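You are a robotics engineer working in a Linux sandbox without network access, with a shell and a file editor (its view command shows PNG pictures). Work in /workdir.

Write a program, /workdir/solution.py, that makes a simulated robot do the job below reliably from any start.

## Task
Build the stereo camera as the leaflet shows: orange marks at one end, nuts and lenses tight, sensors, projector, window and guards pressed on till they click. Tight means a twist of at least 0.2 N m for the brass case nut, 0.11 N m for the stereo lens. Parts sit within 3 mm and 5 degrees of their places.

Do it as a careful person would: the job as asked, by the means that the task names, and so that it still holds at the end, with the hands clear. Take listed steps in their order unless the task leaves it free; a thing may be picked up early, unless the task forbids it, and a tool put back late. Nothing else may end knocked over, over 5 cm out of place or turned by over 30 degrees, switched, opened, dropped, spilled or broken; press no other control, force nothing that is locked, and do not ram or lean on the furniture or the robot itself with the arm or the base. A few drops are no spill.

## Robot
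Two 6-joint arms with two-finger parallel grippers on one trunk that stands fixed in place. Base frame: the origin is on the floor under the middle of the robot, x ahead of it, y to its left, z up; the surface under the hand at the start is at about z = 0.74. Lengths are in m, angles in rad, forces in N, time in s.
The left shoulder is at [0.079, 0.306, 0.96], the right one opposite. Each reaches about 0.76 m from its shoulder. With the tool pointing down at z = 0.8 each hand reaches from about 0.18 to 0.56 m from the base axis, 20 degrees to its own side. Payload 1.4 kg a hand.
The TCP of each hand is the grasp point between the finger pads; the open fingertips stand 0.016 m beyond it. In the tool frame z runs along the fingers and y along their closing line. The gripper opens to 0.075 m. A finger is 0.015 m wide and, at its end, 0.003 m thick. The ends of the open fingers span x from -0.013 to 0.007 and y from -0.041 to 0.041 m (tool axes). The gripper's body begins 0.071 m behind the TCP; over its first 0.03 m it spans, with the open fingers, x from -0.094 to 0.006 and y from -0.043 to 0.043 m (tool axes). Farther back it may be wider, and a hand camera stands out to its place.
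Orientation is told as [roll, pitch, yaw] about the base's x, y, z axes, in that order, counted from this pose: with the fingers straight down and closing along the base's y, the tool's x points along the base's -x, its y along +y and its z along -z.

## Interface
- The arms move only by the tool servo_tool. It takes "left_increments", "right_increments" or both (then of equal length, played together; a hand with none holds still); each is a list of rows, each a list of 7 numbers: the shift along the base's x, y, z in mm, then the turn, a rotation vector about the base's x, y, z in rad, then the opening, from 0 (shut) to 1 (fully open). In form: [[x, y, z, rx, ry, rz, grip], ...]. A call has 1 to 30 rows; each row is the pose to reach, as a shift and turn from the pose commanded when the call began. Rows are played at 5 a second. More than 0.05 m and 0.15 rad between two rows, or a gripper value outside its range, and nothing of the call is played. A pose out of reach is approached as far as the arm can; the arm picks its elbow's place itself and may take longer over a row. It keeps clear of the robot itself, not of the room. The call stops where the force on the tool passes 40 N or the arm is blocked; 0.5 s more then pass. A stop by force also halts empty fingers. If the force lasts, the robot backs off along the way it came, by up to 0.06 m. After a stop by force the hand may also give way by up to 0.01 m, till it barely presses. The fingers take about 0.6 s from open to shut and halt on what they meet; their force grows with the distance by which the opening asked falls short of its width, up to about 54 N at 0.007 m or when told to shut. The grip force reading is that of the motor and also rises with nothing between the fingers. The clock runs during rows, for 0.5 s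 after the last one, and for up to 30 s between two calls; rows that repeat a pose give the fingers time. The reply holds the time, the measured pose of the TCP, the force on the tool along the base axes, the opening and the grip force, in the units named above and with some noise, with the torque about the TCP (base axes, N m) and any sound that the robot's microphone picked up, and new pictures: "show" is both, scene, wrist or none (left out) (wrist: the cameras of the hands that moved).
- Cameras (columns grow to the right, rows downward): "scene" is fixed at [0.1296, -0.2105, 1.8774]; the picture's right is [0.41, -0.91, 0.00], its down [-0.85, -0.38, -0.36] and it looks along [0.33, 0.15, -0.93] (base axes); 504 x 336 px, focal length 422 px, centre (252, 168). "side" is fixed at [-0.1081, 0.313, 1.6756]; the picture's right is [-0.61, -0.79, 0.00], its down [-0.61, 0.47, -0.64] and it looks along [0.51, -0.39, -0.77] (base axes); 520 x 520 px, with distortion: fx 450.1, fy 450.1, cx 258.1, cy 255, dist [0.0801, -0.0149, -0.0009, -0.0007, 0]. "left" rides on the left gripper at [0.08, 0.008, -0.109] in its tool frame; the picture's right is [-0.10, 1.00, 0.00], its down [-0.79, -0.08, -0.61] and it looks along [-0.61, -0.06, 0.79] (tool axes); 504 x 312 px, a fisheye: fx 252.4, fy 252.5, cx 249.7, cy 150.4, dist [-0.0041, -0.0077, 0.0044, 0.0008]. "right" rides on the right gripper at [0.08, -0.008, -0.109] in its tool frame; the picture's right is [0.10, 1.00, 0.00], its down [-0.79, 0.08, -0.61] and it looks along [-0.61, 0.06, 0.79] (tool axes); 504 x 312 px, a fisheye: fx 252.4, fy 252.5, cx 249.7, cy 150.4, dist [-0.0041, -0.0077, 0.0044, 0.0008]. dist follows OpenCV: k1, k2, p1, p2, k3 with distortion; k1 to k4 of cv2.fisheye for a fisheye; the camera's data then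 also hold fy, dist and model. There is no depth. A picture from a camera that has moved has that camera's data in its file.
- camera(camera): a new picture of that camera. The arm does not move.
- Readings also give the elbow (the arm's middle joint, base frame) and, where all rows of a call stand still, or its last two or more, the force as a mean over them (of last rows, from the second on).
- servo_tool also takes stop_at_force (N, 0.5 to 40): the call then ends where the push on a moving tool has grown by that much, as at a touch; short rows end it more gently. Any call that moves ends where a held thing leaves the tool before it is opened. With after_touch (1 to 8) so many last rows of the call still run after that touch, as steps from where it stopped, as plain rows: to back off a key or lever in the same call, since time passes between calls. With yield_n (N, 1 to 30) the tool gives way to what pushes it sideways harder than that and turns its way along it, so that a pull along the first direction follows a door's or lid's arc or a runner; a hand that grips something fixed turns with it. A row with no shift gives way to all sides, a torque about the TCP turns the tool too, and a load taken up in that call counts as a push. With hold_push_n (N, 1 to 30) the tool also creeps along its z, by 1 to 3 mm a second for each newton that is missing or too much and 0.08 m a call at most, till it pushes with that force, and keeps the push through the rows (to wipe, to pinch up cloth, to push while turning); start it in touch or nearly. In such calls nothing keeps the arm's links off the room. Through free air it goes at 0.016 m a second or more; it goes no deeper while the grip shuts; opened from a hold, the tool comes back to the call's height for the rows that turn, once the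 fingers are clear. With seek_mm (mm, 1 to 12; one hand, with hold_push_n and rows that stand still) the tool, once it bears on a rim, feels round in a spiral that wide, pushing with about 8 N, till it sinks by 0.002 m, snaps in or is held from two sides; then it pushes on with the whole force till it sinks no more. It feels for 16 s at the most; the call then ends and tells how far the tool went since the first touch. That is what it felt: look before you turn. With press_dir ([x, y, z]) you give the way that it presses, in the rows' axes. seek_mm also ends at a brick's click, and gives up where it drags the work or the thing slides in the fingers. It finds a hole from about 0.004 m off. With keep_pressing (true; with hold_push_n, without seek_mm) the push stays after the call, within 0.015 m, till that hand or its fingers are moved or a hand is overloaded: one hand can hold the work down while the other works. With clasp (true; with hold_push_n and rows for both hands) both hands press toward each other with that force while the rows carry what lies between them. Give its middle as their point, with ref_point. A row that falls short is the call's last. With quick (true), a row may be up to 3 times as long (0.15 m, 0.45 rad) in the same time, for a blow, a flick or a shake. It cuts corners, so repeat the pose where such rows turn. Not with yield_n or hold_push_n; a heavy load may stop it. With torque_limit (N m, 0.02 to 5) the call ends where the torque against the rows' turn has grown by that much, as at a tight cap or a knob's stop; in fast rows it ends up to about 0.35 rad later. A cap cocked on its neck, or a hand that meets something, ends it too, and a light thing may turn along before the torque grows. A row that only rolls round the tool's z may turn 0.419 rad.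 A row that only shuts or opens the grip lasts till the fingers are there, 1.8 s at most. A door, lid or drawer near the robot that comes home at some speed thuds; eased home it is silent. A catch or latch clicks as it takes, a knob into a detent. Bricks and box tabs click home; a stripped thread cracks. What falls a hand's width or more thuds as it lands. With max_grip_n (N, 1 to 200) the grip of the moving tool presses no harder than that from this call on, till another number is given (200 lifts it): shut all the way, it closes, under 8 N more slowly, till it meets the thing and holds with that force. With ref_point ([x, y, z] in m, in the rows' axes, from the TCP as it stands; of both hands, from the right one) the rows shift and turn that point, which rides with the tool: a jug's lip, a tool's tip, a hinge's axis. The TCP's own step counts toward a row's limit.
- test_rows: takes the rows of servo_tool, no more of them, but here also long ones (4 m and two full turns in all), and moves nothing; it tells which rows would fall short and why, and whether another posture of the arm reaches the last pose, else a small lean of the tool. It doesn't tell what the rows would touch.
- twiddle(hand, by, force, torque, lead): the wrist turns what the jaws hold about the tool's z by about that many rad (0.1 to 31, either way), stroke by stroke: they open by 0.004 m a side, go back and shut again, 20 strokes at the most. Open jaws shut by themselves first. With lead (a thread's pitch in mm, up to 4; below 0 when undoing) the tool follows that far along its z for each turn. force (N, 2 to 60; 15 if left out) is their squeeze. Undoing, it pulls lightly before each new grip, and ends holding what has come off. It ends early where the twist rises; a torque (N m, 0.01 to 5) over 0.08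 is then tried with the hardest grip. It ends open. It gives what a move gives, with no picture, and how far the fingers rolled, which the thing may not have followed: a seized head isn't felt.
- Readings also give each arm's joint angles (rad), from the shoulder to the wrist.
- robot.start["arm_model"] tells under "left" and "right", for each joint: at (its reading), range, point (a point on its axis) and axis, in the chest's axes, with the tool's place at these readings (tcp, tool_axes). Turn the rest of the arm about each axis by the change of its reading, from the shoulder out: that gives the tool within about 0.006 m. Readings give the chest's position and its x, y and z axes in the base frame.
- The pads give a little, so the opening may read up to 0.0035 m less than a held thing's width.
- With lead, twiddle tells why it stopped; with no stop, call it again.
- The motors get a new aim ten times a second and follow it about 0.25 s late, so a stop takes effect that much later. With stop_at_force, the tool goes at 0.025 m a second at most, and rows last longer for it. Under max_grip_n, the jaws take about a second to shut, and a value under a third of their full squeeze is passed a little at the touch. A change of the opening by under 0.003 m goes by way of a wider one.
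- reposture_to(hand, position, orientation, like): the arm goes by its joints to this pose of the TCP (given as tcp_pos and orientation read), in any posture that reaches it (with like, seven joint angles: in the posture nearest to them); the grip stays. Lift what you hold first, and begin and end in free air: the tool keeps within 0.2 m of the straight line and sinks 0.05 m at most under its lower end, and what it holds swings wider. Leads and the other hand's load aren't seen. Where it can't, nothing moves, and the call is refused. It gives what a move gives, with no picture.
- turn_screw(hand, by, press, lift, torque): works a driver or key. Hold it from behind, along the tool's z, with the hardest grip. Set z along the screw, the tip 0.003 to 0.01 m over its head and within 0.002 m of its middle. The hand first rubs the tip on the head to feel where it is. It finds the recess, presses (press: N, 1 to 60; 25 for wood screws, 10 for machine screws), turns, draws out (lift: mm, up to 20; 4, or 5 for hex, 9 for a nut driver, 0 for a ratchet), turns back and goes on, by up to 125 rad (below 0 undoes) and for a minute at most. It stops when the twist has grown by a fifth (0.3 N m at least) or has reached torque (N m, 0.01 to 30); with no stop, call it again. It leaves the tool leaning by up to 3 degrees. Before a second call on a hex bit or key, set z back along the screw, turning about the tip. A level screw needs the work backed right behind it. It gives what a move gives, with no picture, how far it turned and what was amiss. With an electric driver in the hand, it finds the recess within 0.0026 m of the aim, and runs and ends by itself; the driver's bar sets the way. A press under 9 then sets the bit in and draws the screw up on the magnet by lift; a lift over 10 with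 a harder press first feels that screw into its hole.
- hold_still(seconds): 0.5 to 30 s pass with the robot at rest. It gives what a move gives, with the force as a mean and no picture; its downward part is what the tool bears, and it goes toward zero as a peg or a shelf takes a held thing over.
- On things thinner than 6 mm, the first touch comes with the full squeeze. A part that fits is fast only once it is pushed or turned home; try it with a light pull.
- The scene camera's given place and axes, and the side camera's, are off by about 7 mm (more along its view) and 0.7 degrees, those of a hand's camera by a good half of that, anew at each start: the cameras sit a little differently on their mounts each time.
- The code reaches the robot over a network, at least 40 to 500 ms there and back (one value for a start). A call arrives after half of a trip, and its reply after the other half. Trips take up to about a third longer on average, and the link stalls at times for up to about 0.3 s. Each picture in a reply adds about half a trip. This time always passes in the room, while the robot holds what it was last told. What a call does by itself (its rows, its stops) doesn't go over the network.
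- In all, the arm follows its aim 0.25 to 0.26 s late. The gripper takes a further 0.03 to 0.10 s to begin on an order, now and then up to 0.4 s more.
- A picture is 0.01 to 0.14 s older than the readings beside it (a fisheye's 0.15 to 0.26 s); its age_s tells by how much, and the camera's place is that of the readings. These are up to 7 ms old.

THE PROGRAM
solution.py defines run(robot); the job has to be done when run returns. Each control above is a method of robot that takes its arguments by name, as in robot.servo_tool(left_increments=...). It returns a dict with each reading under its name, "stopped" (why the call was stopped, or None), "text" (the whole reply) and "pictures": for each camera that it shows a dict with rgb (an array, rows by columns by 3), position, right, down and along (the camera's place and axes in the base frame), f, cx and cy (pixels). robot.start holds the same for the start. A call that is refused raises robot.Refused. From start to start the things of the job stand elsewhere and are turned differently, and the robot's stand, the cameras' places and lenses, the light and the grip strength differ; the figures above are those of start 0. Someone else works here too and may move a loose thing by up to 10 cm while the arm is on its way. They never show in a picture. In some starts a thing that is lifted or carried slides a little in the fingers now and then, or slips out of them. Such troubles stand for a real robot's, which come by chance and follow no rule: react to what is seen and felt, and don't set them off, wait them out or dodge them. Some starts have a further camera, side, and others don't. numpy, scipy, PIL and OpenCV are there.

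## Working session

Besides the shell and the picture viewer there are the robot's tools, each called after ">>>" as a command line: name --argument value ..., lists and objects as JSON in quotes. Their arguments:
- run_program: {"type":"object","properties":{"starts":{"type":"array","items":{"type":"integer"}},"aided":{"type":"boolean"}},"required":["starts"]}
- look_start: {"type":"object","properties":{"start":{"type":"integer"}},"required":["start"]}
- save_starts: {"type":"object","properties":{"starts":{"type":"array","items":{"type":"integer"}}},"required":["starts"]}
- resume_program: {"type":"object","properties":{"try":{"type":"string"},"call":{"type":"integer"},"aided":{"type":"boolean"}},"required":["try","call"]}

Start 0 reads:
clock: 0.0
left_tcp_pos: [0.2997, 0.3977, 0.9579]
left_orientation: [0.014, 0.005, 0.0]
left_wrist_force: [-0.4, 0.0, -0.3]
left_wrist_torque: [0.04, 0.0, 0.01]
left_gripper_width: 0.0748
left_grasp_force: 0.1
left_joint angles: [-0.323, 0.11, 0.0, 1.798, 1.234, 1.587, -0.325]
left_elbow: [0.1057, 0.3167, 1.2238]
right_tcp_pos: [0.207, -0.5178, 0.9599]
right_orientation: [-0.016, 0.0, -0.004]
right_wrist_force: [-0.2, 0.2, 0.6]
right_wrist_torque: [-0.04, -0.03, 0.0]
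right_gripper_width: 0.0753
right_grasp_force: 0.1
right_joint angles: [-0.845, 0.059, 0.0, 1.843, 1.227, 1.581, -0.843]
right_elbow: [0.0837, -0.3273, 1.2243]
chest position: [0.0001, -0.0001, 0.96]
chest axes: [[1.0, -0.0002, 0.0], [0.0002, 1.0, 0.0], [0.0, 0.0, 1.0]]
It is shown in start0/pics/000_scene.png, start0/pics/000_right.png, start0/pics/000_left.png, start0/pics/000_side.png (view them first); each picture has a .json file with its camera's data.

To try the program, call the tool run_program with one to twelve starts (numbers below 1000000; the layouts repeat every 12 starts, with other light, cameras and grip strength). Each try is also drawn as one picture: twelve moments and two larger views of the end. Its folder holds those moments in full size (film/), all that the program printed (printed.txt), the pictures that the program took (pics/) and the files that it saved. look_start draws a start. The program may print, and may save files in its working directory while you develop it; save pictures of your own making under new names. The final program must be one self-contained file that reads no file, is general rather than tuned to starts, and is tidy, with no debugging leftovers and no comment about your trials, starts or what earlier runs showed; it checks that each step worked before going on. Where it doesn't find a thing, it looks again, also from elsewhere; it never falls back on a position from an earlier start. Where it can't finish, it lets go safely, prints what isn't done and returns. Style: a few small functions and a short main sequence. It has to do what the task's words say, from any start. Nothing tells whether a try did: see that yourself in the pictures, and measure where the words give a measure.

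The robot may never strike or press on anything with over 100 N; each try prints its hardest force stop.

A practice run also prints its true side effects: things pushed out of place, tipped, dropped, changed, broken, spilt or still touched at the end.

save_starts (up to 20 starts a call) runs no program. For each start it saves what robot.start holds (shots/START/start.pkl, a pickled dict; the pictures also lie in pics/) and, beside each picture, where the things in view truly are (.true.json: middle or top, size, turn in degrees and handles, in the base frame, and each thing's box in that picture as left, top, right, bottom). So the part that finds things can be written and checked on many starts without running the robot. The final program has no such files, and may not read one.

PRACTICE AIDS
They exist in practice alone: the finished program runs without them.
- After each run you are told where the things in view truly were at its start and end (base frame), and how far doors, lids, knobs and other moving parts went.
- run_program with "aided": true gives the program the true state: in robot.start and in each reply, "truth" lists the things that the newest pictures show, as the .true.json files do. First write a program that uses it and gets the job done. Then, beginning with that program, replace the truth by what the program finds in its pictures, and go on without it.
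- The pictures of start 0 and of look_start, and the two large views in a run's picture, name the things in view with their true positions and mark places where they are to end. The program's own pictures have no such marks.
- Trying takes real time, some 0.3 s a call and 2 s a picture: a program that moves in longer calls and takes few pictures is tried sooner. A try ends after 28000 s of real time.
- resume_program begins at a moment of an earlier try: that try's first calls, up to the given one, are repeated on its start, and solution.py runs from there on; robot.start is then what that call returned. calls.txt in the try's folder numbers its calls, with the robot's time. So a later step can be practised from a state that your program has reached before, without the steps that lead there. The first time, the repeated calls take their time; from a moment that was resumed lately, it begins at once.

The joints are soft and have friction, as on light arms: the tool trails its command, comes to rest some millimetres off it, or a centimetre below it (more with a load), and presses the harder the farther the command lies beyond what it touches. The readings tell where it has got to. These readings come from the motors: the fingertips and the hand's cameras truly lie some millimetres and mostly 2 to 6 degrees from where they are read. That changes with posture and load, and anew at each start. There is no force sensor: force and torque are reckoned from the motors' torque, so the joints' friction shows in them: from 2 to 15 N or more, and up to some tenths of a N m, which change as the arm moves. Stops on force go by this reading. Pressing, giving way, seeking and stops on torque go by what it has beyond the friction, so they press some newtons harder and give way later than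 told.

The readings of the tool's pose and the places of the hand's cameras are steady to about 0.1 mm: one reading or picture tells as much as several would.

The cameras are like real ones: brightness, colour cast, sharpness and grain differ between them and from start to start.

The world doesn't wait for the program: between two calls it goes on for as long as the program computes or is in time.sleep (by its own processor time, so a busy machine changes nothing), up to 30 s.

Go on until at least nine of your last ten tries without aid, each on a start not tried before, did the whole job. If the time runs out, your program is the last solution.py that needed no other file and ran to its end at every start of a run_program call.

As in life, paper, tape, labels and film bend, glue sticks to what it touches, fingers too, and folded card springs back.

```bash
cd /workdir; ls -laR . | head -50; nproc; free -g; python3 -c "import cv2, scipy, numpy; print(cv2.__version__, scipy.__version__, numpy.__version__)"
```

```text
.:
total 16
drwxr-xr-x  4 agent agent 4096 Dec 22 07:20 .
drwxr-xr-x 22 root  root  4096 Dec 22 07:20 ..
drwxr-xr-x  2 agent agent 4096 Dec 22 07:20 pics
drwxr-xr-x  3 agent agent 4096 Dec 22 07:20 start0

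./pics:
total 8
drwxr-xr-x 2 agent agent 4096 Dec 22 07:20 .
drwxr-xr-x 4 agent agent 4096 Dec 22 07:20 ..

./start0:
total 12
drwxr-xr-x 3 agent agent 4096 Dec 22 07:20 .
drwxr-xr-x 4 agent agent 4096 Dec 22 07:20 ..
drwxr-xr-x 2 agent agent 4096 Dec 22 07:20 pics

./start0/pics:
total 1080
drwxr-xr-x 2 agent agent   4096 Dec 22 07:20 .
drwxr-xr-x 3 agent agent   4096 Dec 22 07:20 ..
-rw-r--r-- 1 agent agent    276 Jan  1  1970 000_left.json
-rw-r--r-- 1 agent agent 223512 Jan  1  1970 000_left.png
-rw-r--r-- 1 agent agent    276 Jan  1  1970 000_right.json
-rw-r--r-- 1 agent agent 208713 Jan  1  1970 000_right.png
-rw-r--r-- 1 agent agent    197 Jan  1  1970 000_scene.json
-rw-r--r-- 1 agent agent 258130 Jan  1  1970 000_scene.png
-rw-r--r-- 1 agent agent    275 Jan  1  1970 000_side.json
-rw-r--r-- 1 agent agent 383376 Jan  1  1970 000_side.png
2
               total        used        free      shared  buff/cache   available
Mem:               3           0           3           0           0           3
Swap:              0           0           0
4.12.0 1.16.1 2.3.5
```

View /workdir/start0/pics/000_scene.png

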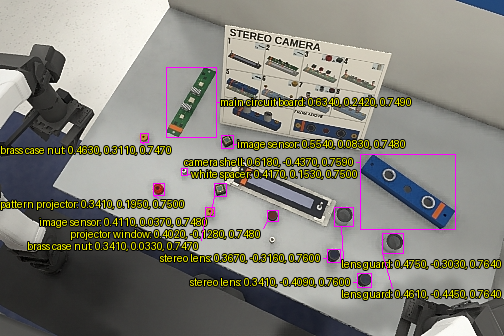

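View /workdir/start0/pics/000_side.png

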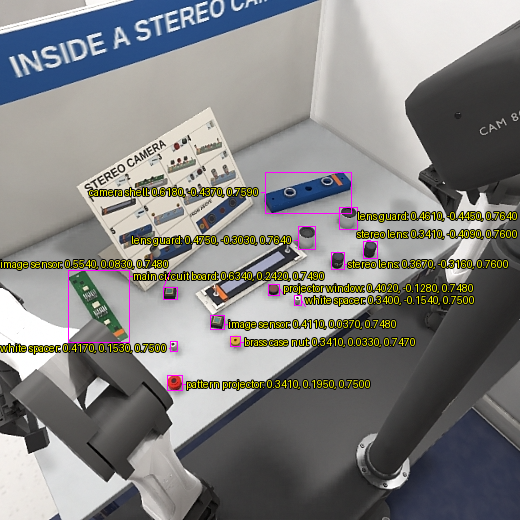

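View /workdir/start0/pics/000_left.png

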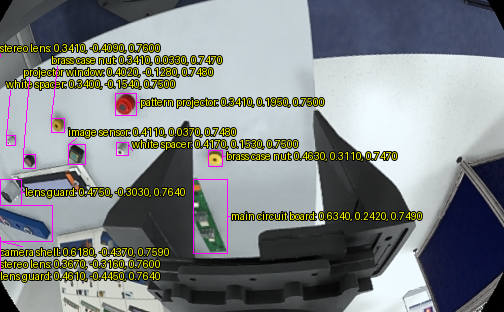

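View /workdir/start0/pics/000_right.png

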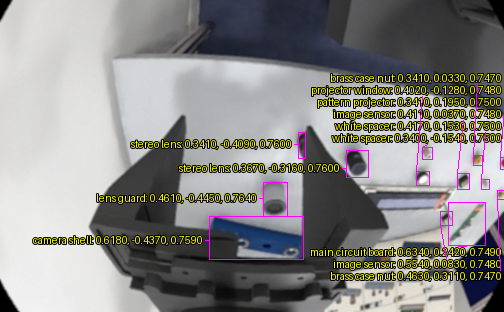

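>>> save_starts --starts '[0,1,2,3,4,5,6,7,8,9,10,11]'

```text
shots/0: start.pkl, pics/000_scene.true.json, pics/000_right.true.json, pics/000_left.true.json, pics/000_side.true.json
shots/1: start.pkl, pics/000_scene.true.json, pics/000_right.true.json, pics/000_left.true.json, pics/000_side.true.json
shots/2: start.pkl, pics/000_scene.true.json, pics/000_right.true.json, pics/000_left.true.json, pics/000_side.true.json
shots/3: start.pkl, pics/000_scene.true.json, pics/000_right.true.json, pics/000_left.true.json, pics/000_side.true.json
shots/4: start.pkl, pics/000_scene.true.json, pics/000_right.true.json, pics/000_left.true.json, pics/000_side.true.json
shots/5: start.pkl, pics/000_scene.true.json, pics/000_right.true.json, pics/000_left.true.json, pics/000_side.true.json
shots/6: start.pkl, pics/000_scene.true.json, pics/000_right.true.json, pics/000_left.true.json, pics/000_side.true.json
shots/7: start.pkl, pics/000_scene.true.json, pics/000_right.true.json, pics/000_left.true.json, pics/000_side.true.json
shots/8: start.pkl, pics/000_scene.true.json, pics/000_right.true.json, pics/000_left.true.json, pics/000_side.true.json
shots/9: start.pkl, pics/000_scene.true.json, pics/000_right.true.json, pics/000_left.true.json, pics/000_side.true.json
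shots/10: start.pkl, pics/000_scene.true.json, pics/000_right.true.json, pics/000_left.true.json, pics/000_side.true.json
shots/11: start.pkl, pics/000_scene.true.json, pics/000_right.true.json, pics/000_left.true.json, pics/000_side.true.json
```

```bash
cd /workdir; cat start0/pics/*.json; ls -R shots | head -40
```

```text
{"position": [0.2193, 0.4041, 1.0673], "right": [0.0982, 0.9951, 0.0143], "down": [0.7908, -0.0868, 0.6059], "along": [0.6041, -0.0481, -0.7955], "f": 252.4, "cx": 249.7, "cy": 150.4, "fy": 252.5, "dist": [-0.0041, -0.0077, 0.0044, 0.0008], "model": "fisheye", "age_s": 0.176}{"position": [0.1267, -0.5232, 1.0692], "right": [-0.0948, 0.9954, -0.0146], "down": [0.7878, 0.084, 0.6103], "along": [0.6087, 0.0464, -0.7921], "f": 252.4, "cx": 249.7, "cy": 150.4, "fy": 252.5, "dist": [-0.0041, -0.0077, 0.0044, 0.0008], "model": "fisheye", "age_s": 0.193}{"position": [0.1296, -0.2105, 1.8774], "right": [0.4101, -0.912, 0.0], "down": [-0.8506, -0.3825, -0.3608], "along": [0.3291, 0.148, -0.9326], "f": 422.0, "cx": 252.0, "cy": 168.0, "age_s": 0.088}{"position": [-0.1081, 0.313, 1.6756], "right": [-0.61, -0.7924, 0.0], "down": [-0.6062, 0.4667, -0.644], "along": [0.5103, -0.3929, -0.765], "f": 450.1, "cx": 258.1, "cy": 255.0, "fy": 450.1, "dist": [0.0801, -0.0149, -0.0009, -0.0007, 0], "model": "radial", "age_s": 0.094}shots:
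0
1
10
11
2
3
4
5
6
7
8
9

shots/0:
pics
start.pkl

shots/0/pics:
000_left.json
000_left.png
000_left.true.json
000_right.json
000_right.png
000_right.true.json
000_scene.json
000_scene.png
000_scene.true.json
000_side.json
000_side.png
000_side.true.json

shots/1:
pics
start.pkl

shots/1/pics:
000_left.json
000_left.png
000_left.true.json
```

```bash
cd /workdir; cat shots/0/pics/000_scene.true.json; echo; python3 -c "
import pickle
d=pickle.load(open('shots/0/start.pkl','rb'))
for k,v in d.items():
    if k=='pictures':
        for c,p in v.items(): print(c,{a:(b if a!='rgb' else b.shape) for a,b in p.items()})
    else: print(k,v)
"; ls shots/*/pics/*side.png
```

```text
{"time_s": 0.0, "things": [{"name": "main circuit board", "centre": [0.634, 0.242, 0.749], "size": [0.25, 0.044, 0.018], "yaw": -1.0, "tilt": 0, "foot_top_z": [0.74, 0.758], "box": [166, 67, 216, 137]}, {"name": "white spacer", "centre": [0.34, -0.154, 0.75], "size": [0.014, 0.014, 0.021], "yaw": 134.0, "tilt": 0, "foot_top_z": [0.74, 0.761]}, {"name": "white spacer", "centre": [0.417, 0.153, 0.75], "size": [0.014, 0.014, 0.021], "yaw": -113.0, "tilt": 0, "foot_top_z": [0.74, 0.761], "box": [181, 168, 187, 175]}, {"name": "camera shell", "centre": [0.618, -0.437, 0.759], "size": [0.264, 0.056, 0.038], "yaw": 75.0, "tilt": 0, "foot_top_z": [0.74, 0.778], "box": [360, 154, 455, 229]}, {"name": "image sensor", "centre": [0.411, 0.037, 0.748], "size": [0.028, 0.028, 0.016], "yaw": 41.0, "tilt": 0, "foot_top_z": [0.74, 0.756], "box": [214, 183, 226, 196]}, {"name": "image sensor", "centre": [0.554, 0.083, 0.748], "size": [0.028, 0.028, 0.016], "yaw": -38.0, "tilt": 0, "foot_top_z": [0.74, 0.756], "box": [221, 135, 233, 148]}, {"name": "pattern projector", "centre": [0.341, 0.195, 0.75], "size": [0.029, 0.029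, 0.019], "yaw": 105.0, "tilt": 0, "foot_top_z": [0.74, 0.759], "box": [153, 183, 164, 195]}, {"name": "projector window", "centre": [0.402, -0.128, 0.748], "size": [0.028, 0.028, 0.016], "yaw": 25.0, "tilt": 0, "foot_top_z": [0.74, 0.756], "box": [267, 210, 278, 221]}, {"name": "brass case nut", "centre": [0.341, 0.033, 0.747], "size": [0.024, 0.024, 0.015], "yaw": 69.0, "tilt": 0, "foot_top_z": [0.74, 0.755], "box": [205, 207, 214, 216]}, {"name": "stereo lens", "centre": [0.367, -0.316, 0.76], "size": [0.03, 0.03, 0.039], "yaw": -112.0, "tilt": 0, "foot_top_z": [0.74, 0.779], "box": [327, 249, 340, 262]}, {"name": "lens guard", "centre": [0.475, -0.303, 0.764], "size": [0.042, 0.042, 0.048], "yaw": 128.0, "tilt": 0, "foot_top_z": [0.74, 0.788], "box": [334, 207, 353, 226]}, {"name": "brass case nut", "centre": [0.463, 0.311, 0.747], "size": [0.024, 0.024, 0.015], "yaw": -45.0, "tilt": 0, "foot_top_z": [0.74, 0.755], "box": [140, 133, 148, 142]}, {"name": "stereo lens", "centre": [0.341, -0.409, 0.76], "size": [0.03, 0.03, 0.039], "yaw": -41.0, "tilt": 0, "foot_top_z": [0.74, 0.779], "box": [357, 273, 371, 287]}, {"name": "lens guard", "centre": [0.461, -0.445, 0.764], "size": [0.042, 0.042, 0.048], "yaw": 92.0, "tilt": 0, "foot_top_z": [0.74, 0.788], "box": [382, 233, 403, 253]}]}
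stopped None
text clock: 0.0
left_tcp_pos: [0.2997, 0.3977, 0.9579]
left_orientation: [0.014, 0.005, 0.0]
left_wrist_force: [-0.4, 0.0, -0.3]
left_wrist_torque: [0.04, 0.0, 0.01]
left_gripper_width: 0.0748
left_grasp_force: 0.1
left_joint angles: [-0.323, 0.11, 0.0, 1.798, 1.234, 1.587, -0.325]
left_elbow: [0.1057, 0.3167, 1.2238]
right_tcp_pos: [0.207, -0.5178, 0.9599]
right_orientation: [-0.016, 0.0, -0.004]
right_wrist_force: [-0.2, 0.2, 0.6]
right_wrist_torque: [-0.04, -0.03, 0.0]
right_gripper_width: 0.0753
right_grasp_force: 0.1
right_joint angles: [-0.845, 0.059, 0.0, 1.843, 1.227, 1.581, -0.843]
right_elbow: [0.0837, -0.3273, 1.2243]
chest position: [0.0001, -0.0001, 0.96]
chest axes: [[1.0, -0.0002, 0.0], [0.0002, 1.0, 0.0], [0.0, 0.0, 1.0]]
clock 0.0
left_tcp_pos [0.2997, 0.3977, 0.9579]
left_orientation [0.014, 0.005, 0.0]
left_wrist_force [-0.4, 0.0, -0.3]
left_wrist_torque [0.04, 0.0, 0.01]
left_gripper_width 0.0748
left_grasp_force 0.1
left_joint angles [-0.323, 0.11, 0.0, 1.798, 1.234, 1.587, -0.325]
left_elbow [0.1057, 0.3167, 1.2238]
right_tcp_pos [0.207, -0.5178, 0.9599]
right_orientation [-0.016, 0.0, -0.004]
right_wrist_force [-0.2, 0.2, 0.6]
right_wrist_torque [-0.04, -0.03, 0.0]
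right_gripper_width 0.0753
right_grasp_force 0.1
right_joint angles [-0.845, 0.059, 0.0, 1.843, 1.227, 1.581, -0.843]
right_elbow [0.0837, -0.3273, 1.2243]
chest position [0.0001, -0.0001, 0.96]
chest axes [[1.0, -0.0002, 0.0], [0.0002, 1.0, 0.0], [0.0, 0.0, 1.0]]
scene {'position': array([ 0.1296, -0.2105,  1.8774]), 'right': array([ 0.4101, -0.912 ,  0.    ]), 'down': array([-0.8506, -0.3825, -0.3608]), 'along': array([ 0.3291,  0.148 , -0.9326]), 'f': 422.0, 'cx': 252.0, 'cy': 168.0, 'age_s': 0.088, 'rgb': (336, 504, 3)}
right {'position': array([ 0.1267, -0.5232,  1.0692]), 'right': array([-0.0948,  0.9954, -0.0146]), 'down': array([0.7878, 0.084 , 0.6103]), 'along': array([ 0.6087,  0.0464, -0.7921]), 'f': 252.4, 'cx': 249.7, 'cy': 150.4, 'fy': 252.5, 'dist': array([-0.0041, -0.0077,  0.0044,  0.0008]), 'model': 'fisheye', 'age_s': 0.193, 'rgb': (312, 504, 3)}
left {'position': array([0.2193, 0.4041, 1.0673]), 'right': array([0.0982, 0.9951, 0.0143]), 'down': array([ 0.7908, -0.0868,  0.6059]), 'along': array([ 0.6041, -0.0481, -0.7955]), 'f': 252.4, 'cx': 249.7, 'cy': 150.4, 'fy': 252.5, 'dist': array([-0.0041, -0.0077,  0.0044,  0.0008]), 'model': 'fisheye', 'age_s': 0.176, 'rgb': (312, 504, 3)}
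side {'position': array([-0.1081,  0.313 ,  1.6756]), 'right': array([-0.61  , -0.7924,  0.    ]), 'down': array([-0.6062,  0.4667, -0.644 ]), 'along': array([ 0.5103, -0.3929, -0.765 ]), 'f': 450.1, 'cx': 258.1, 'cy': 255.0, 'fy': 450.1, 'dist': array([ 0.0801, -0.0149, -0.0009, -0.0007,  0.    ]), 'model': 'radial', 'age_s': 0.094, 'rgb': (520, 520, 3)}
arm_model {'left': {'at': [-0.32341, 0.11048, 0.0, 1.79717, 1.23447, 1.58563, -0.32376], 'range': [[-2.58309, 3.01942], [-1.53589, 2.05949], [0.0, 0.0], [0.03491, 3.05433], [-1.53589, 1.53589], [0.03491, 3.10669], [-2.05949, 2.05949]], 'point': [[0.06, 0.3, -0.0409], [0.079, 0.3063, 0.0], [0.079, 0.3063, 0.0], [0.1066, 0.3156, 0.2624], [0.3446, 0.3954, 0.2381], [0.382, 0.4079, 0.164], [0.3444, 0.3959, 0.1288]], 'axis': [[0.0, 0.0, -1.0], [-0.3178, 0.9482, 0.0], [0.0, 0.0, 0.0], [-0.3178, 0.9482, 0.0], [-0.3178, 0.9482, 0.0], [0.9482, 0.3178, -0.0005], [0.0052, -0.0139, 0.9999]], 'slides': [False, False, False, False, False, False, False], 'tcp': [0.2997, 0.3977, -0.002], 'tool_axes': [[-1.0, 0.0004, 0.0052], [0.0005, 0.9999, 0.0139], [-0.0052, 0.0139, -0.9999]]}, 'right': {'at': [-0.84474, 0.05986, 0.0, 1.84324, 1.22627, 1.58109, -0.8423], 'range': [[-2.58309, 3.01942], [-1.53589, 2.05949], [0.0, 0.0], [0.03491, 3.05433], [-1.53589, 1.53589], [0.03491, 3.10669], [-2.05949, 2.05949]], 'point': [[0.06, -0.3, -0.0409], [0.0733, -0.3149, 0.0], [0.0733, -0.3149, 0.0], [0.0838, -0.3268, 0.2635], [0.2505, -0.5146, 0.2403], [0.2773, -0.5448, 0.1668], [0.2511, -0.5158, 0.131]], 'axis': [[0.0, 0.0, 1.0], [0.7478, 0.6639, 0.0], [0.0, 0.0, 0.0], [0.7478, 0.6639, 0.0], [0.7478, 0.6639, 0.0], [-0.6639, 0.7478, -0.0121], [0.0004, -0.0159, -0.9999]], 'slides': [False, False, False, False, False, False, False], 'tcp': [0.2072, -0.5178,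 0.0], 'tool_axes': [[-1.0, 0.0025, -0.0004], [0.0025, 0.9999, -0.0159], [0.0004, -0.0159, -0.9999]]}}
shots/0/pics/000_side.png
shots/1/pics/000_side.png
shots/10/pics/000_side.png
shots/11/pics/000_side.png
shots/2/pics/000_side.png
shots/3/pics/000_side.png
shots/4/pics/000_side.png
shots/5/pics/000_side.png
shots/6/pics/000_side.png
shots/7/pics/000_side.png
shots/8/pics/000_side.png
shots/9/pics/000_side.png
```

```bash
cd /workdir; mkdir -p view; python3 -c "
import cv2
im=cv2.imread('shots/0/pics/000_scene.png'); cv2.imwrite('view/a.png',cv2.resize(im,None,fx=3,fy=3,interpolation=cv2.INTER_CUBIC))
"
```

```text
(no output)
```

View /workdir/view/a.png

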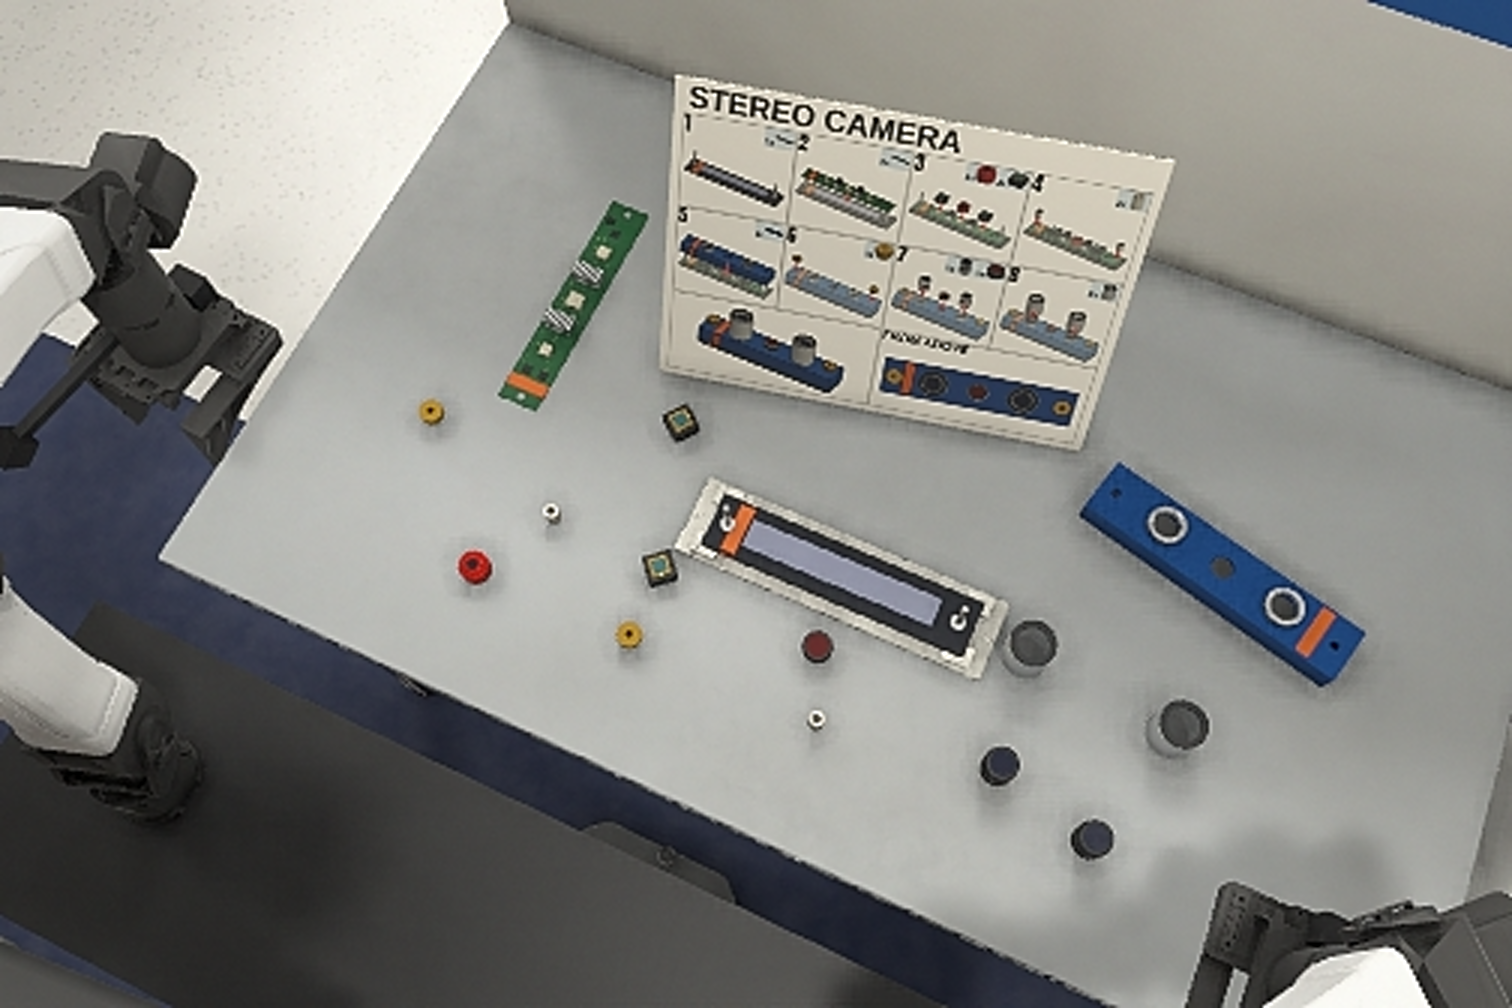

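```bash
cd /workdir; python3 -c "
import cv2, numpy as np
ims=[cv2.imread(f'shots/{i}/pics/000_scene.png') for i in range(12)]
print([i.shape for i in ims])
ims=[cv2.resize(i,(504,336)) for i in ims]
cv2.imwrite('view/a.png',np.vstack([np.hstack(ims[i*3:i*3+3]) for i in range(4)]))
"
python3 -c "
import json,pickle
for i in range(12):
    d=pickle.load(open(f'shots/{i}/start.pkl','rb'))
    th={}
    for c in ['scene','side','left','right']:
        for t in json.load(open(f'shots/{i}/pics/000_{c}.true.json'))['things']:
            th[(t['name'],tuple(t['centre']))]=t
    print('start',i,d['left_tcp_pos'],d['right_tcp_pos'],d['chest position'],d['scene']['position'],d['scene']['f'])
    print('   ',' | '.join(f\"{k[0].split()[-1]} {k[1][0]:.3f} {k[1][1]:.3f} {t['foot_top_z'][0]} {t['yaw']:.0f}\" for k,t in sorted(th.items())))
"
```

```text
[(336, 504, 3), (336, 504, 3), (336, 504, 3), (336, 504, 3), (336, 504, 3), (336, 504, 3), (336, 504, 3), (336, 504, 3), (336, 504, 3), (336, 504, 3), (336, 504, 3), (336, 504, 3)]Traceback (most recent call last):
  File "<string>", line 9, in <module>
    print('start',i,d['left_tcp_pos'],d['right_tcp_pos'],d['chest position'],d['scene']['position'],d['scene']['f'])
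                                                                             ~^^^^^^^^^
KeyError: 'scene'
```

View /workdir/view/a.png

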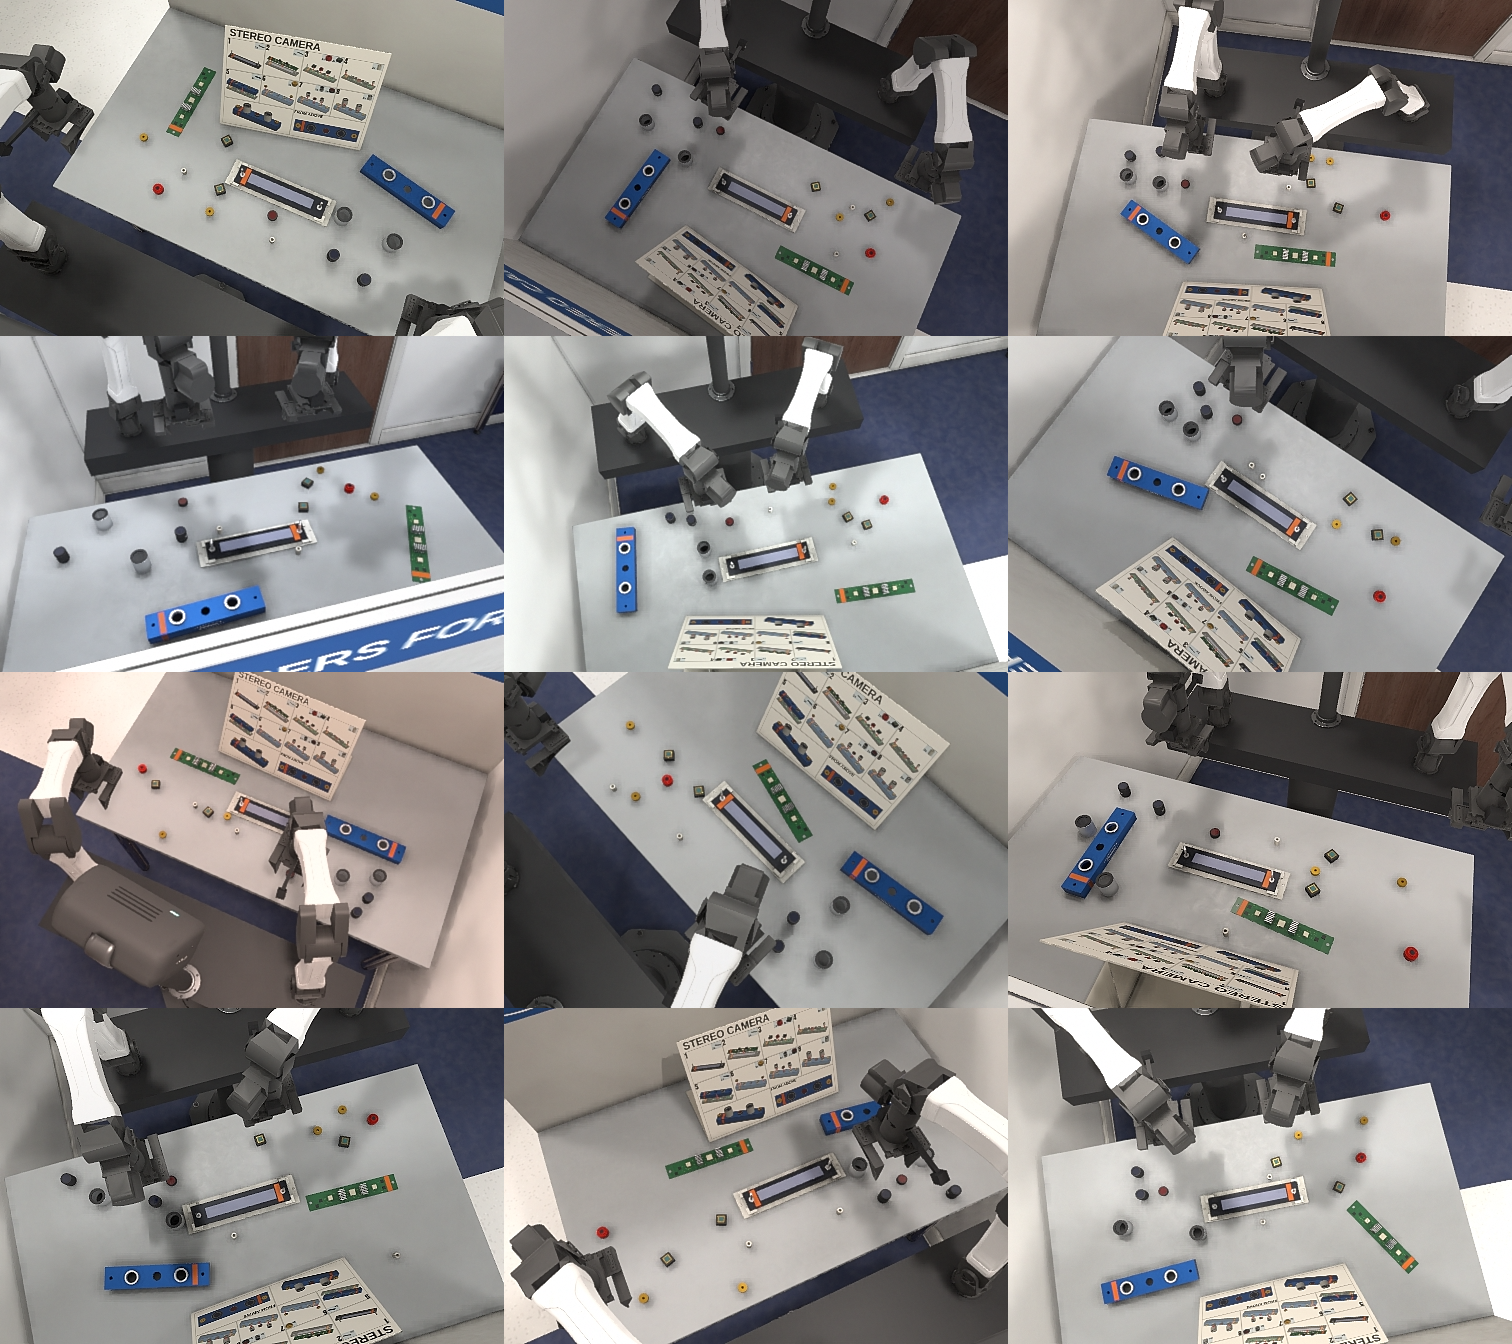

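```bash
cd /workdir; python3 -c "
import json,pickle
for i in range(12):
    d=pickle.load(open(f'shots/{i}/start.pkl','rb'))
    th={}
    for c in ['scene','side','left','right']:
        for t in json.load(open(f'shots/{i}/pics/000_{c}.true.json'))['things']:
            th[(t['name'],tuple(t['centre']))]=t
    p=d['pictures']
    print('start',i,d['left_tcp_pos'],d['left_orientation'],d['right_tcp_pos'],d['chest position'],p['scene']['position'],p['scene']['f'],p['scene'].get('model'),p['left']['f'],p['left']['rgb'].shape,p['left'].get('model'), p['side']['rgb'].shape)
    print('   ',' | '.join(f\"{k[0].split()[-1]} {k[1][0]:.3f} {k[1][1]:.3f} {t['yaw']:.0f}\" for k,t in sorted(th.items())), t['foot_top_z'][0])
"
```

```text
start 0 [0.2997, 0.3977, 0.9579] [0.014, 0.005, 0.0] [0.207, -0.5178, 0.9599] [0.0001, -0.0001, 0.96] [ 0.1296 -0.2105  1.8774] 422.0 None 252.4 (312, 504, 3) fisheye (520, 520, 3)
    nut 0.341 0.033 69 | nut 0.463 0.311 -45 | shell 0.618 -0.437 75 | sensor 0.411 0.037 41 | sensor 0.554 0.083 -38 | guard 0.461 -0.445 92 | guard 0.475 -0.303 128 | board 0.634 0.242 -1 | projector 0.341 0.195 105 | window 0.402 -0.128 25 | lens 0.341 -0.409 -41 | lens 0.367 -0.316 -112 | spacer 0.340 -0.154 134 | spacer 0.417 0.153 -113 0.74
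start 1 [0.2588, 0.465, 0.9602] [0.012, 0.007, 0.0] [0.3119, -0.1178, 0.9608] [-0.0, 0.0, 0.96] [0.7603 0.1856 2.1851] 461.6 None 252.4 (312, 504, 3) fisheye (520, 520, 3)
    nut 0.342 0.459 -96 | nut 0.458 0.337 -83 | plate 0.525 0.080 -90 | shell 0.665 -0.266 174 | sensor 0.403 0.229 -143 | sensor 0.409 0.420 -122 | guard 0.465 -0.350 -87 | guard 0.513 -0.180 81 | board 0.639 0.336 -90 | projector 0.515 0.467 -67 | window 0.377 -0.128 -16 | lens 0.352 -0.378 114 | lens 0.389 -0.204 120 | spacer 0.412 0.359 -33 | spacer 0.566 0.374 35 0.746
start 2 [0.2679, -0.0464, 0.9611] [0.0, 0.005, -0.004] [0.2415, -0.3107, 0.9874] [0.0002, -0.0001, 0.9598] [ 0.6366 -0.0708  2.1838] 461.6 None 252.4 (312, 504, 3) fisheye (520, 520, 3)
    nut 0.217 0.027 3 | nut 0.219 0.089 2 | plate 0.425 -0.120 -90 | shell 0.516 -0.408 63 | sensor 0.299 0.037 -78 | sensor 0.366 0.131 -13 | guard 0.359 -0.539 82 | guard 0.369 -0.433 -58 | board 0.530 0.014 -88 | projector 0.370 0.278 87 | window 0.356 -0.359 -89 | lens 0.264 -0.452 134 | lens 0.292 -0.548 68 | spacer 0.323 -0.032 9 | spacer 0.492 -0.148 49 0.746
start 3 [0.3079, 0.1285, 1.0114] [-0.007, 0.0, -0.004] [0.2997, -0.1454, 1.0168] [0.0001, -0.0001, 0.96] [ 1.0797 -0.1612  1.6005] 397.3 None 252.4 (312, 504, 3) fisheye (520, 520, 3)
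    nut 0.265 0.233 116 | nut 0.407 0.343 -173 | plate 0.475 -0.020 -90 | shell 0.647 -0.180 92 | sensor 0.306 0.177 127 | sensor 0.393 0.136 74 | guard 0.310 -0.409 45 | guard 0.473 -0.314 -140 | board 0.574 0.387 156 | projector 0.358 0.288 127 | window 0.290 -0.189 -59 | lens 0.401 -0.509 -95 | lens 0.413 -0.208 -176 | spacer 0.416 -0.107 35 | spacer 0.532 0.075 84 0.746
start 4 [0.3147, 0.1137, 0.9607] [0.003, -0.002, -0.003] [0.3136, -0.1144, 0.9604] [0.0, -0.0001, 0.96] [ 0.8352 -0.0761  2.1893] 461.6 None 252.4 (312, 504, 3) fisheye (520, 520, 3)
    nut 0.333 0.297 -94 | nut 0.384 0.279 -17 | plate 0.525 0.030 -90 | shell 0.462 -0.411 -7 | sensor 0.447 0.316 16 | sensor 0.485 0.369 -175 | guard 0.454 -0.161 148 | guard 0.547 -0.160 -29 | board 0.695 0.331 85 | projector 0.416 0.450 175 | window 0.379 -0.065 27 | lens 0.328 -0.249 -134 | lens 0.351 -0.184 136 | spacer 0.368 0.073 -157 | spacer 0.536 0.309 9 0.746
start 5 [0.2645, 0.4572, 1.0138] [0.017, 0.002, 0.003] [0.3136, -0.1132, 0.9853] [-0.0, 0.0001, 0.9601] [0.6444 0.122  1.8429] 414.4 None 252.4 (312, 504, 3) fisheye (520, 520, 3)
    nut 0.406 0.374 -180 | nut 0.456 0.224 -141 | plate 0.525 0.030 -90 | shell 0.631 -0.223 105 | sensor 0.379 0.217 165 | sensor 0.418 0.327 128 | guard 0.457 -0.315 -106 | guard 0.468 -0.229 -98 | board 0.652 0.217 97 | projector 0.548 0.415 -28 | window 0.370 -0.152 -153 | lens 0.359 -0.284 -62 | lens 0.401 -0.229 -113 | spacer 0.452 -0.047 -50 | spacer 0.461 -0.006 87 0.746
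start 6 [0.2791, 0.4373, 0.9595] [0.011, -0.002, 0.0] [0.3011, -0.1446, 0.9606] [0.0001, 0.0001, 0.96] [-0.0485 -0.1938  2.1314] 461.6 None 252.4 (312, 504, 3) fisheye (520, 520, 3)
    nut 0.326 0.282 -26 | nut 0.468 0.121 92 | plate 0.525 -0.020 -90 | shell 0.570 -0.307 89 | sensor 0.457 0.184 -108 | sensor 0.476 0.388 -155 | guard 0.423 -0.288 -117 | guard 0.467 -0.390 -82 | board 0.609 0.273 -91 | projector 0.510 0.457 84 | window 0.373 -0.139 -110 | lens 0.339 -0.366 137 | lens 0.394 -0.383 174 | spacer 0.433 0.070 -177 | spacer 0.461 0.233 150 0.746
start 7 [0.2784, 0.4383, 0.9589] [0.009, 0.007, 0.002] [0.2951, -0.1572, 1.0236] [0.0001, 0.0001, 0.9601] [ 0.3268 -0.2313  1.868 ] 457.6 None 252.4 (312, 504, 3) fisheye (520, 520, 3)
    nut 0.413 0.308 -98 | nut 0.535 0.482 10 | plate 0.575 0.030 -90 | shell 0.712 -0.324 -82 | sensor 0.544 0.205 -127 | sensor 0.554 0.340 -131 | guard 0.473 -0.321 -97 | guard 0.593 -0.261 129 | board 0.691 0.040 -104 | projector 0.504 0.286 74 | window 0.379 -0.060 -11 | lens 0.418 -0.227 -24 | lens 0.491 -0.204 -171 | spacer 0.385 0.367 -57 | spacer 0.425 0.143 144 0.746
start 8 [0.3058, 0.3826, 0.9609] [0.009, 0.003, 0.004] [0.2812, -0.2764, 0.9609] [-0.0, 0.0002, 0.96] [0.9624 0.127  1.6506] 406.1 None 252.4 (312, 504, 3) fisheye (520, 520, 3)
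    nut 0.377 0.306 -87 | nut 0.413 0.093 78 | plate 0.475 -0.120 -90 | shell 0.530 -0.454 180 | sensor 0.353 0.122 55 | sensor 0.466 0.099 138 | guard 0.479 -0.529 -124 | guard 0.618 -0.382 6 | board 0.575 0.051 83 | projector 0.554 0.348 -131 | window 0.382 -0.194 -17 | lens 0.327 -0.498 43 | lens 0.357 -0.372 -158 | spacer 0.356 -0.027 99 | spacer 0.638 -0.064 101 0.746
start 9 [0.2738, -0.0005, 0.9618] [0.0, -0.005, -0.003] [0.3284, -0.3152, 0.9606] [-0.0, 0.0, 0.9601] [ 0.625  -0.1339  1.8598] 418.2 None 252.4 (312, 504, 3) fisheye (520, 520, 3)
    nut 0.301 0.223 110 | nut 0.340 0.138 -137 | plate 0.475 -0.120 -90 | shell 0.596 -0.375 -104 | sensor 0.320 -0.021 -87 | sensor 0.389 0.200 63 | guard 0.358 -0.472 -84 | guard 0.472 -0.297 127 | board 0.529 0.176 -92 | projector 0.350 0.296 40 | window 0.364 -0.283 -118 | lens 0.288 -0.543 29 | lens 0.409 -0.335 -11 | spacer 0.551 -0.160 139 | spacer 0.718 0.231 1 0.746
start 10 [0.2935, 0.4165, 1.0015] [0.016, -0.004, 0.004] [0.3281, -0.2195, 1.0053] [-0.0001, -0.0, 0.96] [0.0947 0.2014 1.8504] 435.5 None 252.4 (312, 504, 3) fisheye (520, 520, 3)
    nut 0.273 0.159 -142 | nut 0.348 0.390 -30 | plate 0.475 -0.070 -90 | shell 0.582 -0.367 -97 | sensor 0.415 0.305 -74 | sensor 0.457 0.141 155 | guard 0.392 -0.440 73 | guard 0.437 -0.257 -135 | board 0.642 0.101 87 | projector 0.551 0.436 101 | window 0.361 -0.354 -80 | lens 0.271 -0.456 121 | lens 0.336 -0.280 -7 | spacer 0.350 -0.154 -154 | spacer 0.365 0.101 -142 0.746
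start 11 [0.3017, 0.1433, 0.9963] [-0.003, 0.004, 0.0] [0.3073, -0.1297, 0.9914] [-0.0001, 0.0, 0.9598] [0.6281 0.0181 1.887 ] 391.9 None 252.4 (312, 504, 3) fisheye (520, 520, 3)
    nut 0.357 0.398 44 | nut 0.364 0.195 55 | plate 0.525 0.030 -90 | shell 0.696 -0.298 93 | sensor 0.430 0.114 -83 | sensor 0.538 0.280 52 | guard 0.535 -0.350 41 | guard 0.590 -0.144 7 | board 0.702 0.372 -148 | projector 0.466 0.363 19 | window 0.452 -0.225 -65 | lens 0.384 -0.288 -70 | lens 0.452 -0.284 30 | spacer 0.470 0.086 19 | spacer 0.595 0.042 -149 0.746
```

>>> look_start --start 7

```text
clock: 0.0
left_tcp_pos: [0.2784, 0.4383, 0.9589]
left_orientation: [0.009, 0.007, 0.002]
left_wrist_force: [0.2, -0.1, -0.4]
left_wrist_torque: [0.02, 0.04, -0.02]
left_gripper_width: 0.0748
left_grasp_force: 0.1
left_joint angles: [-0.48, 0.099, 0.0, 1.806, 1.239, 1.583, -0.478]
left_elbow: [0.0997, 0.3235, 1.2267]
right_tcp_pos: [0.2951, -0.1572, 1.0236]
right_orientation: [0.009, -0.005, 0.002]
right_wrist_force: [-0.2, -0.4, -0.4]
right_wrist_torque: [0.03, 0.0, 0.01]
right_gripper_width: 0.0748
right_grasp_force: 0.1
right_joint angles: [0.469, 0.162, 0.0, 1.473, 1.496, 1.566, 0.469]
right_elbow: [0.1154, -0.272, 1.2197]
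chest position: [0.0001, 0.0001, 0.9601]
chest axes: [[1.0, -0.0002, 0.0], [0.0002, 1.0, 0.0], [0.0, 0.0, 1.0]]
pictures: runs/002_start7/pics/000_scene.png, runs/002_start7/pics/000_right.png, runs/002_start7/pics/000_left.png, runs/002_start7/pics/000_side.png
```

```bash
cd /workdir; grep -o '{"name": "[a-z ]*plate"[^}]*}' shots/7/pics/000_scene.true.json; python3 -c "
import cv2
im=cv2.imread('shots/7/pics/000_scene.png'); cv2.imwrite('view/a.png',cv2.resize(im,None,fx=3,fy=3,interpolation=cv2.INTER_CUBIC))
"
```

```text
{"name": "camera back plate", "centre": [0.575, 0.03, 0.773], "size": [0.264, 0.056, 0.054], "yaw": -90.0, "tilt": 0, "foot_top_z": [0.746, 0.8], "box": [207, 116, 292, 201]}
```

View /workdir/runs/002_start7/pics/000_scene.png

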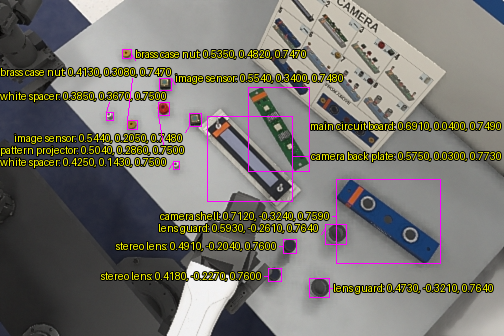

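```bash
mkdir -p /workdir/dev; cd /workdir; cat > dev/xlib.py <<'EOF'
import numpy as np, pickle, time, math
from scipy.spatial.transform import Rotation as Rot
R0=np.diag([-1.,1.,-1.])
def rpyR(o): return Rot.from_euler('xyz',o).as_matrix()@R0
class Rec:
    def __init__(s,robot):
        s.r=robot; s.log=[('start',{},robot.start)]; s.last=dict(robot.start); s.start=robot.start; s.Refused=robot.Refused
    def __getattr__(s,n):
        f=getattr(s.r,n)
        def g(**k):
            o=f(**k); s.log.append((n,k,o)); s.last.update(o); return o
        return g
    def save(s): pickle.dump(s.log,open('log.pkl','wb'))
def pose(r,h): return np.array(r.last[h+'_tcp_pos']),rpyR(r.last[h+'_orientation'])
G={'left':1.0,'right':1.0}
def go(r,h,p,rpy=(0,0,0),g=None,show=None,step=0.04,hold=1,**k):
    if g is not None: G[h]=g
    p0,Ra=pose(r,h); d=np.array(p)-p0; w=Rot.from_matrix(rpyR(rpy)@Ra.T).as_rotvec()
    n=int(max(1,np.ceil(np.linalg.norm(d)/step),np.ceil(np.linalg.norm(w)/0.12)))
    rows=[[*(1000*d*i/n),*(w*i/n),G[h]] for i in list(range(1,n+1))+[n]*hold]
    rows=[[float(x) for x in q] for q in rows]
    if show: k['show']=show
    return r.servo_tool(**{h+'_increments':rows},**k)
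def inc(r,h,d,w=(0,0,0),g=None,n=1,hold=0,**k):
    if g is not None: G[h]=g
    d=np.array(d,float);w=np.array(w,float)
    rows=[[*(d*i/n),*(w*i/n),G[h]] for i in list(range(1,n+1))+[n]*hold]
    rows=[[float(x) for x in q] for q in rows]
    return r.servo_tool(**{h+'_increments':rows},**k)
EOF
cat > dev/x1.py <<'EOF'
def run(robot):
    r=Rec(robot)
    try:
        o=go(r,'left',[0.45,0.15,0.95],(0,0,0),show='wrist'); print(o['text']); print(o.keys())
        o=go(r,'left',[0.52,0.0,0.95],(0,-0.2,0),show='wrist'); print(o['text'])
        o=go(r,'left',[0.60,0.0,0.88],(0,-0.3,0),show='wrist'); print(o['text'])
        o=go(r,'left',[0.60,-0.1,0.88],(0,-0.3,0),show='wrist'); print(o['text'])
        o=go(r,'left',[0.475,-0.0,0.83],(0,0,0),show='wrist'); print(o['text'])
        o=go(r,'left',[0.475,-0.12,0.83],(0,0,0),show='wrist'); print(o['text'])
        o=go(r,'left',[0.411,0.037,0.83],(0,0,0),show='wrist')
        o=go(r,'left',[0.411,0.037,0.79],(0,0,0),show='wrist')
        o=go(r,'left',[0.341,0.033,0.79],(0,0,0),show='wrist')
        o=go(r,'left',[0.341,0.195,0.79],(0,0,0),show='wrist')
        o=go(r,'left',[0.417,0.153,0.79],(0,0,0),show='wrist')
        o=go(r,'left',[0.57,0.242,0.79],(0,0,0),show='wrist')
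        o=go(r,'left',[0.64,0.242,0.79],(0,0,0),show='wrist')
        for k in range(8):
            o=inc(r,'left',[-0.5,0,0]); print(o['left_tcp_pos'],o['left_orientation'],o['left_wrist_force'],o['clock'])
        for k in range(8):
            o=inc(r,'left',[0,0.5,0]); print(o['left_tcp_pos'],o['left_orientation'],o['left_wrist_force'],o['clock'])
        for k in range(8):
            o=inc(r,'left',[0,0,1]); print(o['left_tcp_pos'],o['left_orientation'],o['left_wrist_force'],o['clock'])
        o=go(r,'left',[0.3,0.4,0.95],(0,0,0))
        o=go(r,'right',[0.367,-0.316,0.85],(0,0,0),show='wrist')
        o=go(r,'right',[0.367,-0.316,0.81],(0,0,0),show='wrist')
        o=go(r,'right',[0.475,-0.303,0.82],(0,0,0),show='wrist')
        o=go(r,'right',[0.618,-0.437,0.82],(0,0,0),show='wrist')
        o=go(r,'right',[0.40,-0.128,0.83],(0,0,0),show='wrist')
        o=go(r,'right',[0.40,-0.128,0.79],(0,0,0),show='wrist')
        o=go(r,'right',[0.40,-0.128,0.9],(0,0,0))
        o=r.test_rows(right_increments=[[300,0,0,0,0,0,1],[400,0,0,0,0,0,1]]); print(o['text'])
        o=r.camera(camera='scene'); print(o['text'], o.keys())
    finally: r.save()
EOF
cat dev/xlib.py dev/x1.py > solution.py
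```

```text
(no output)
```

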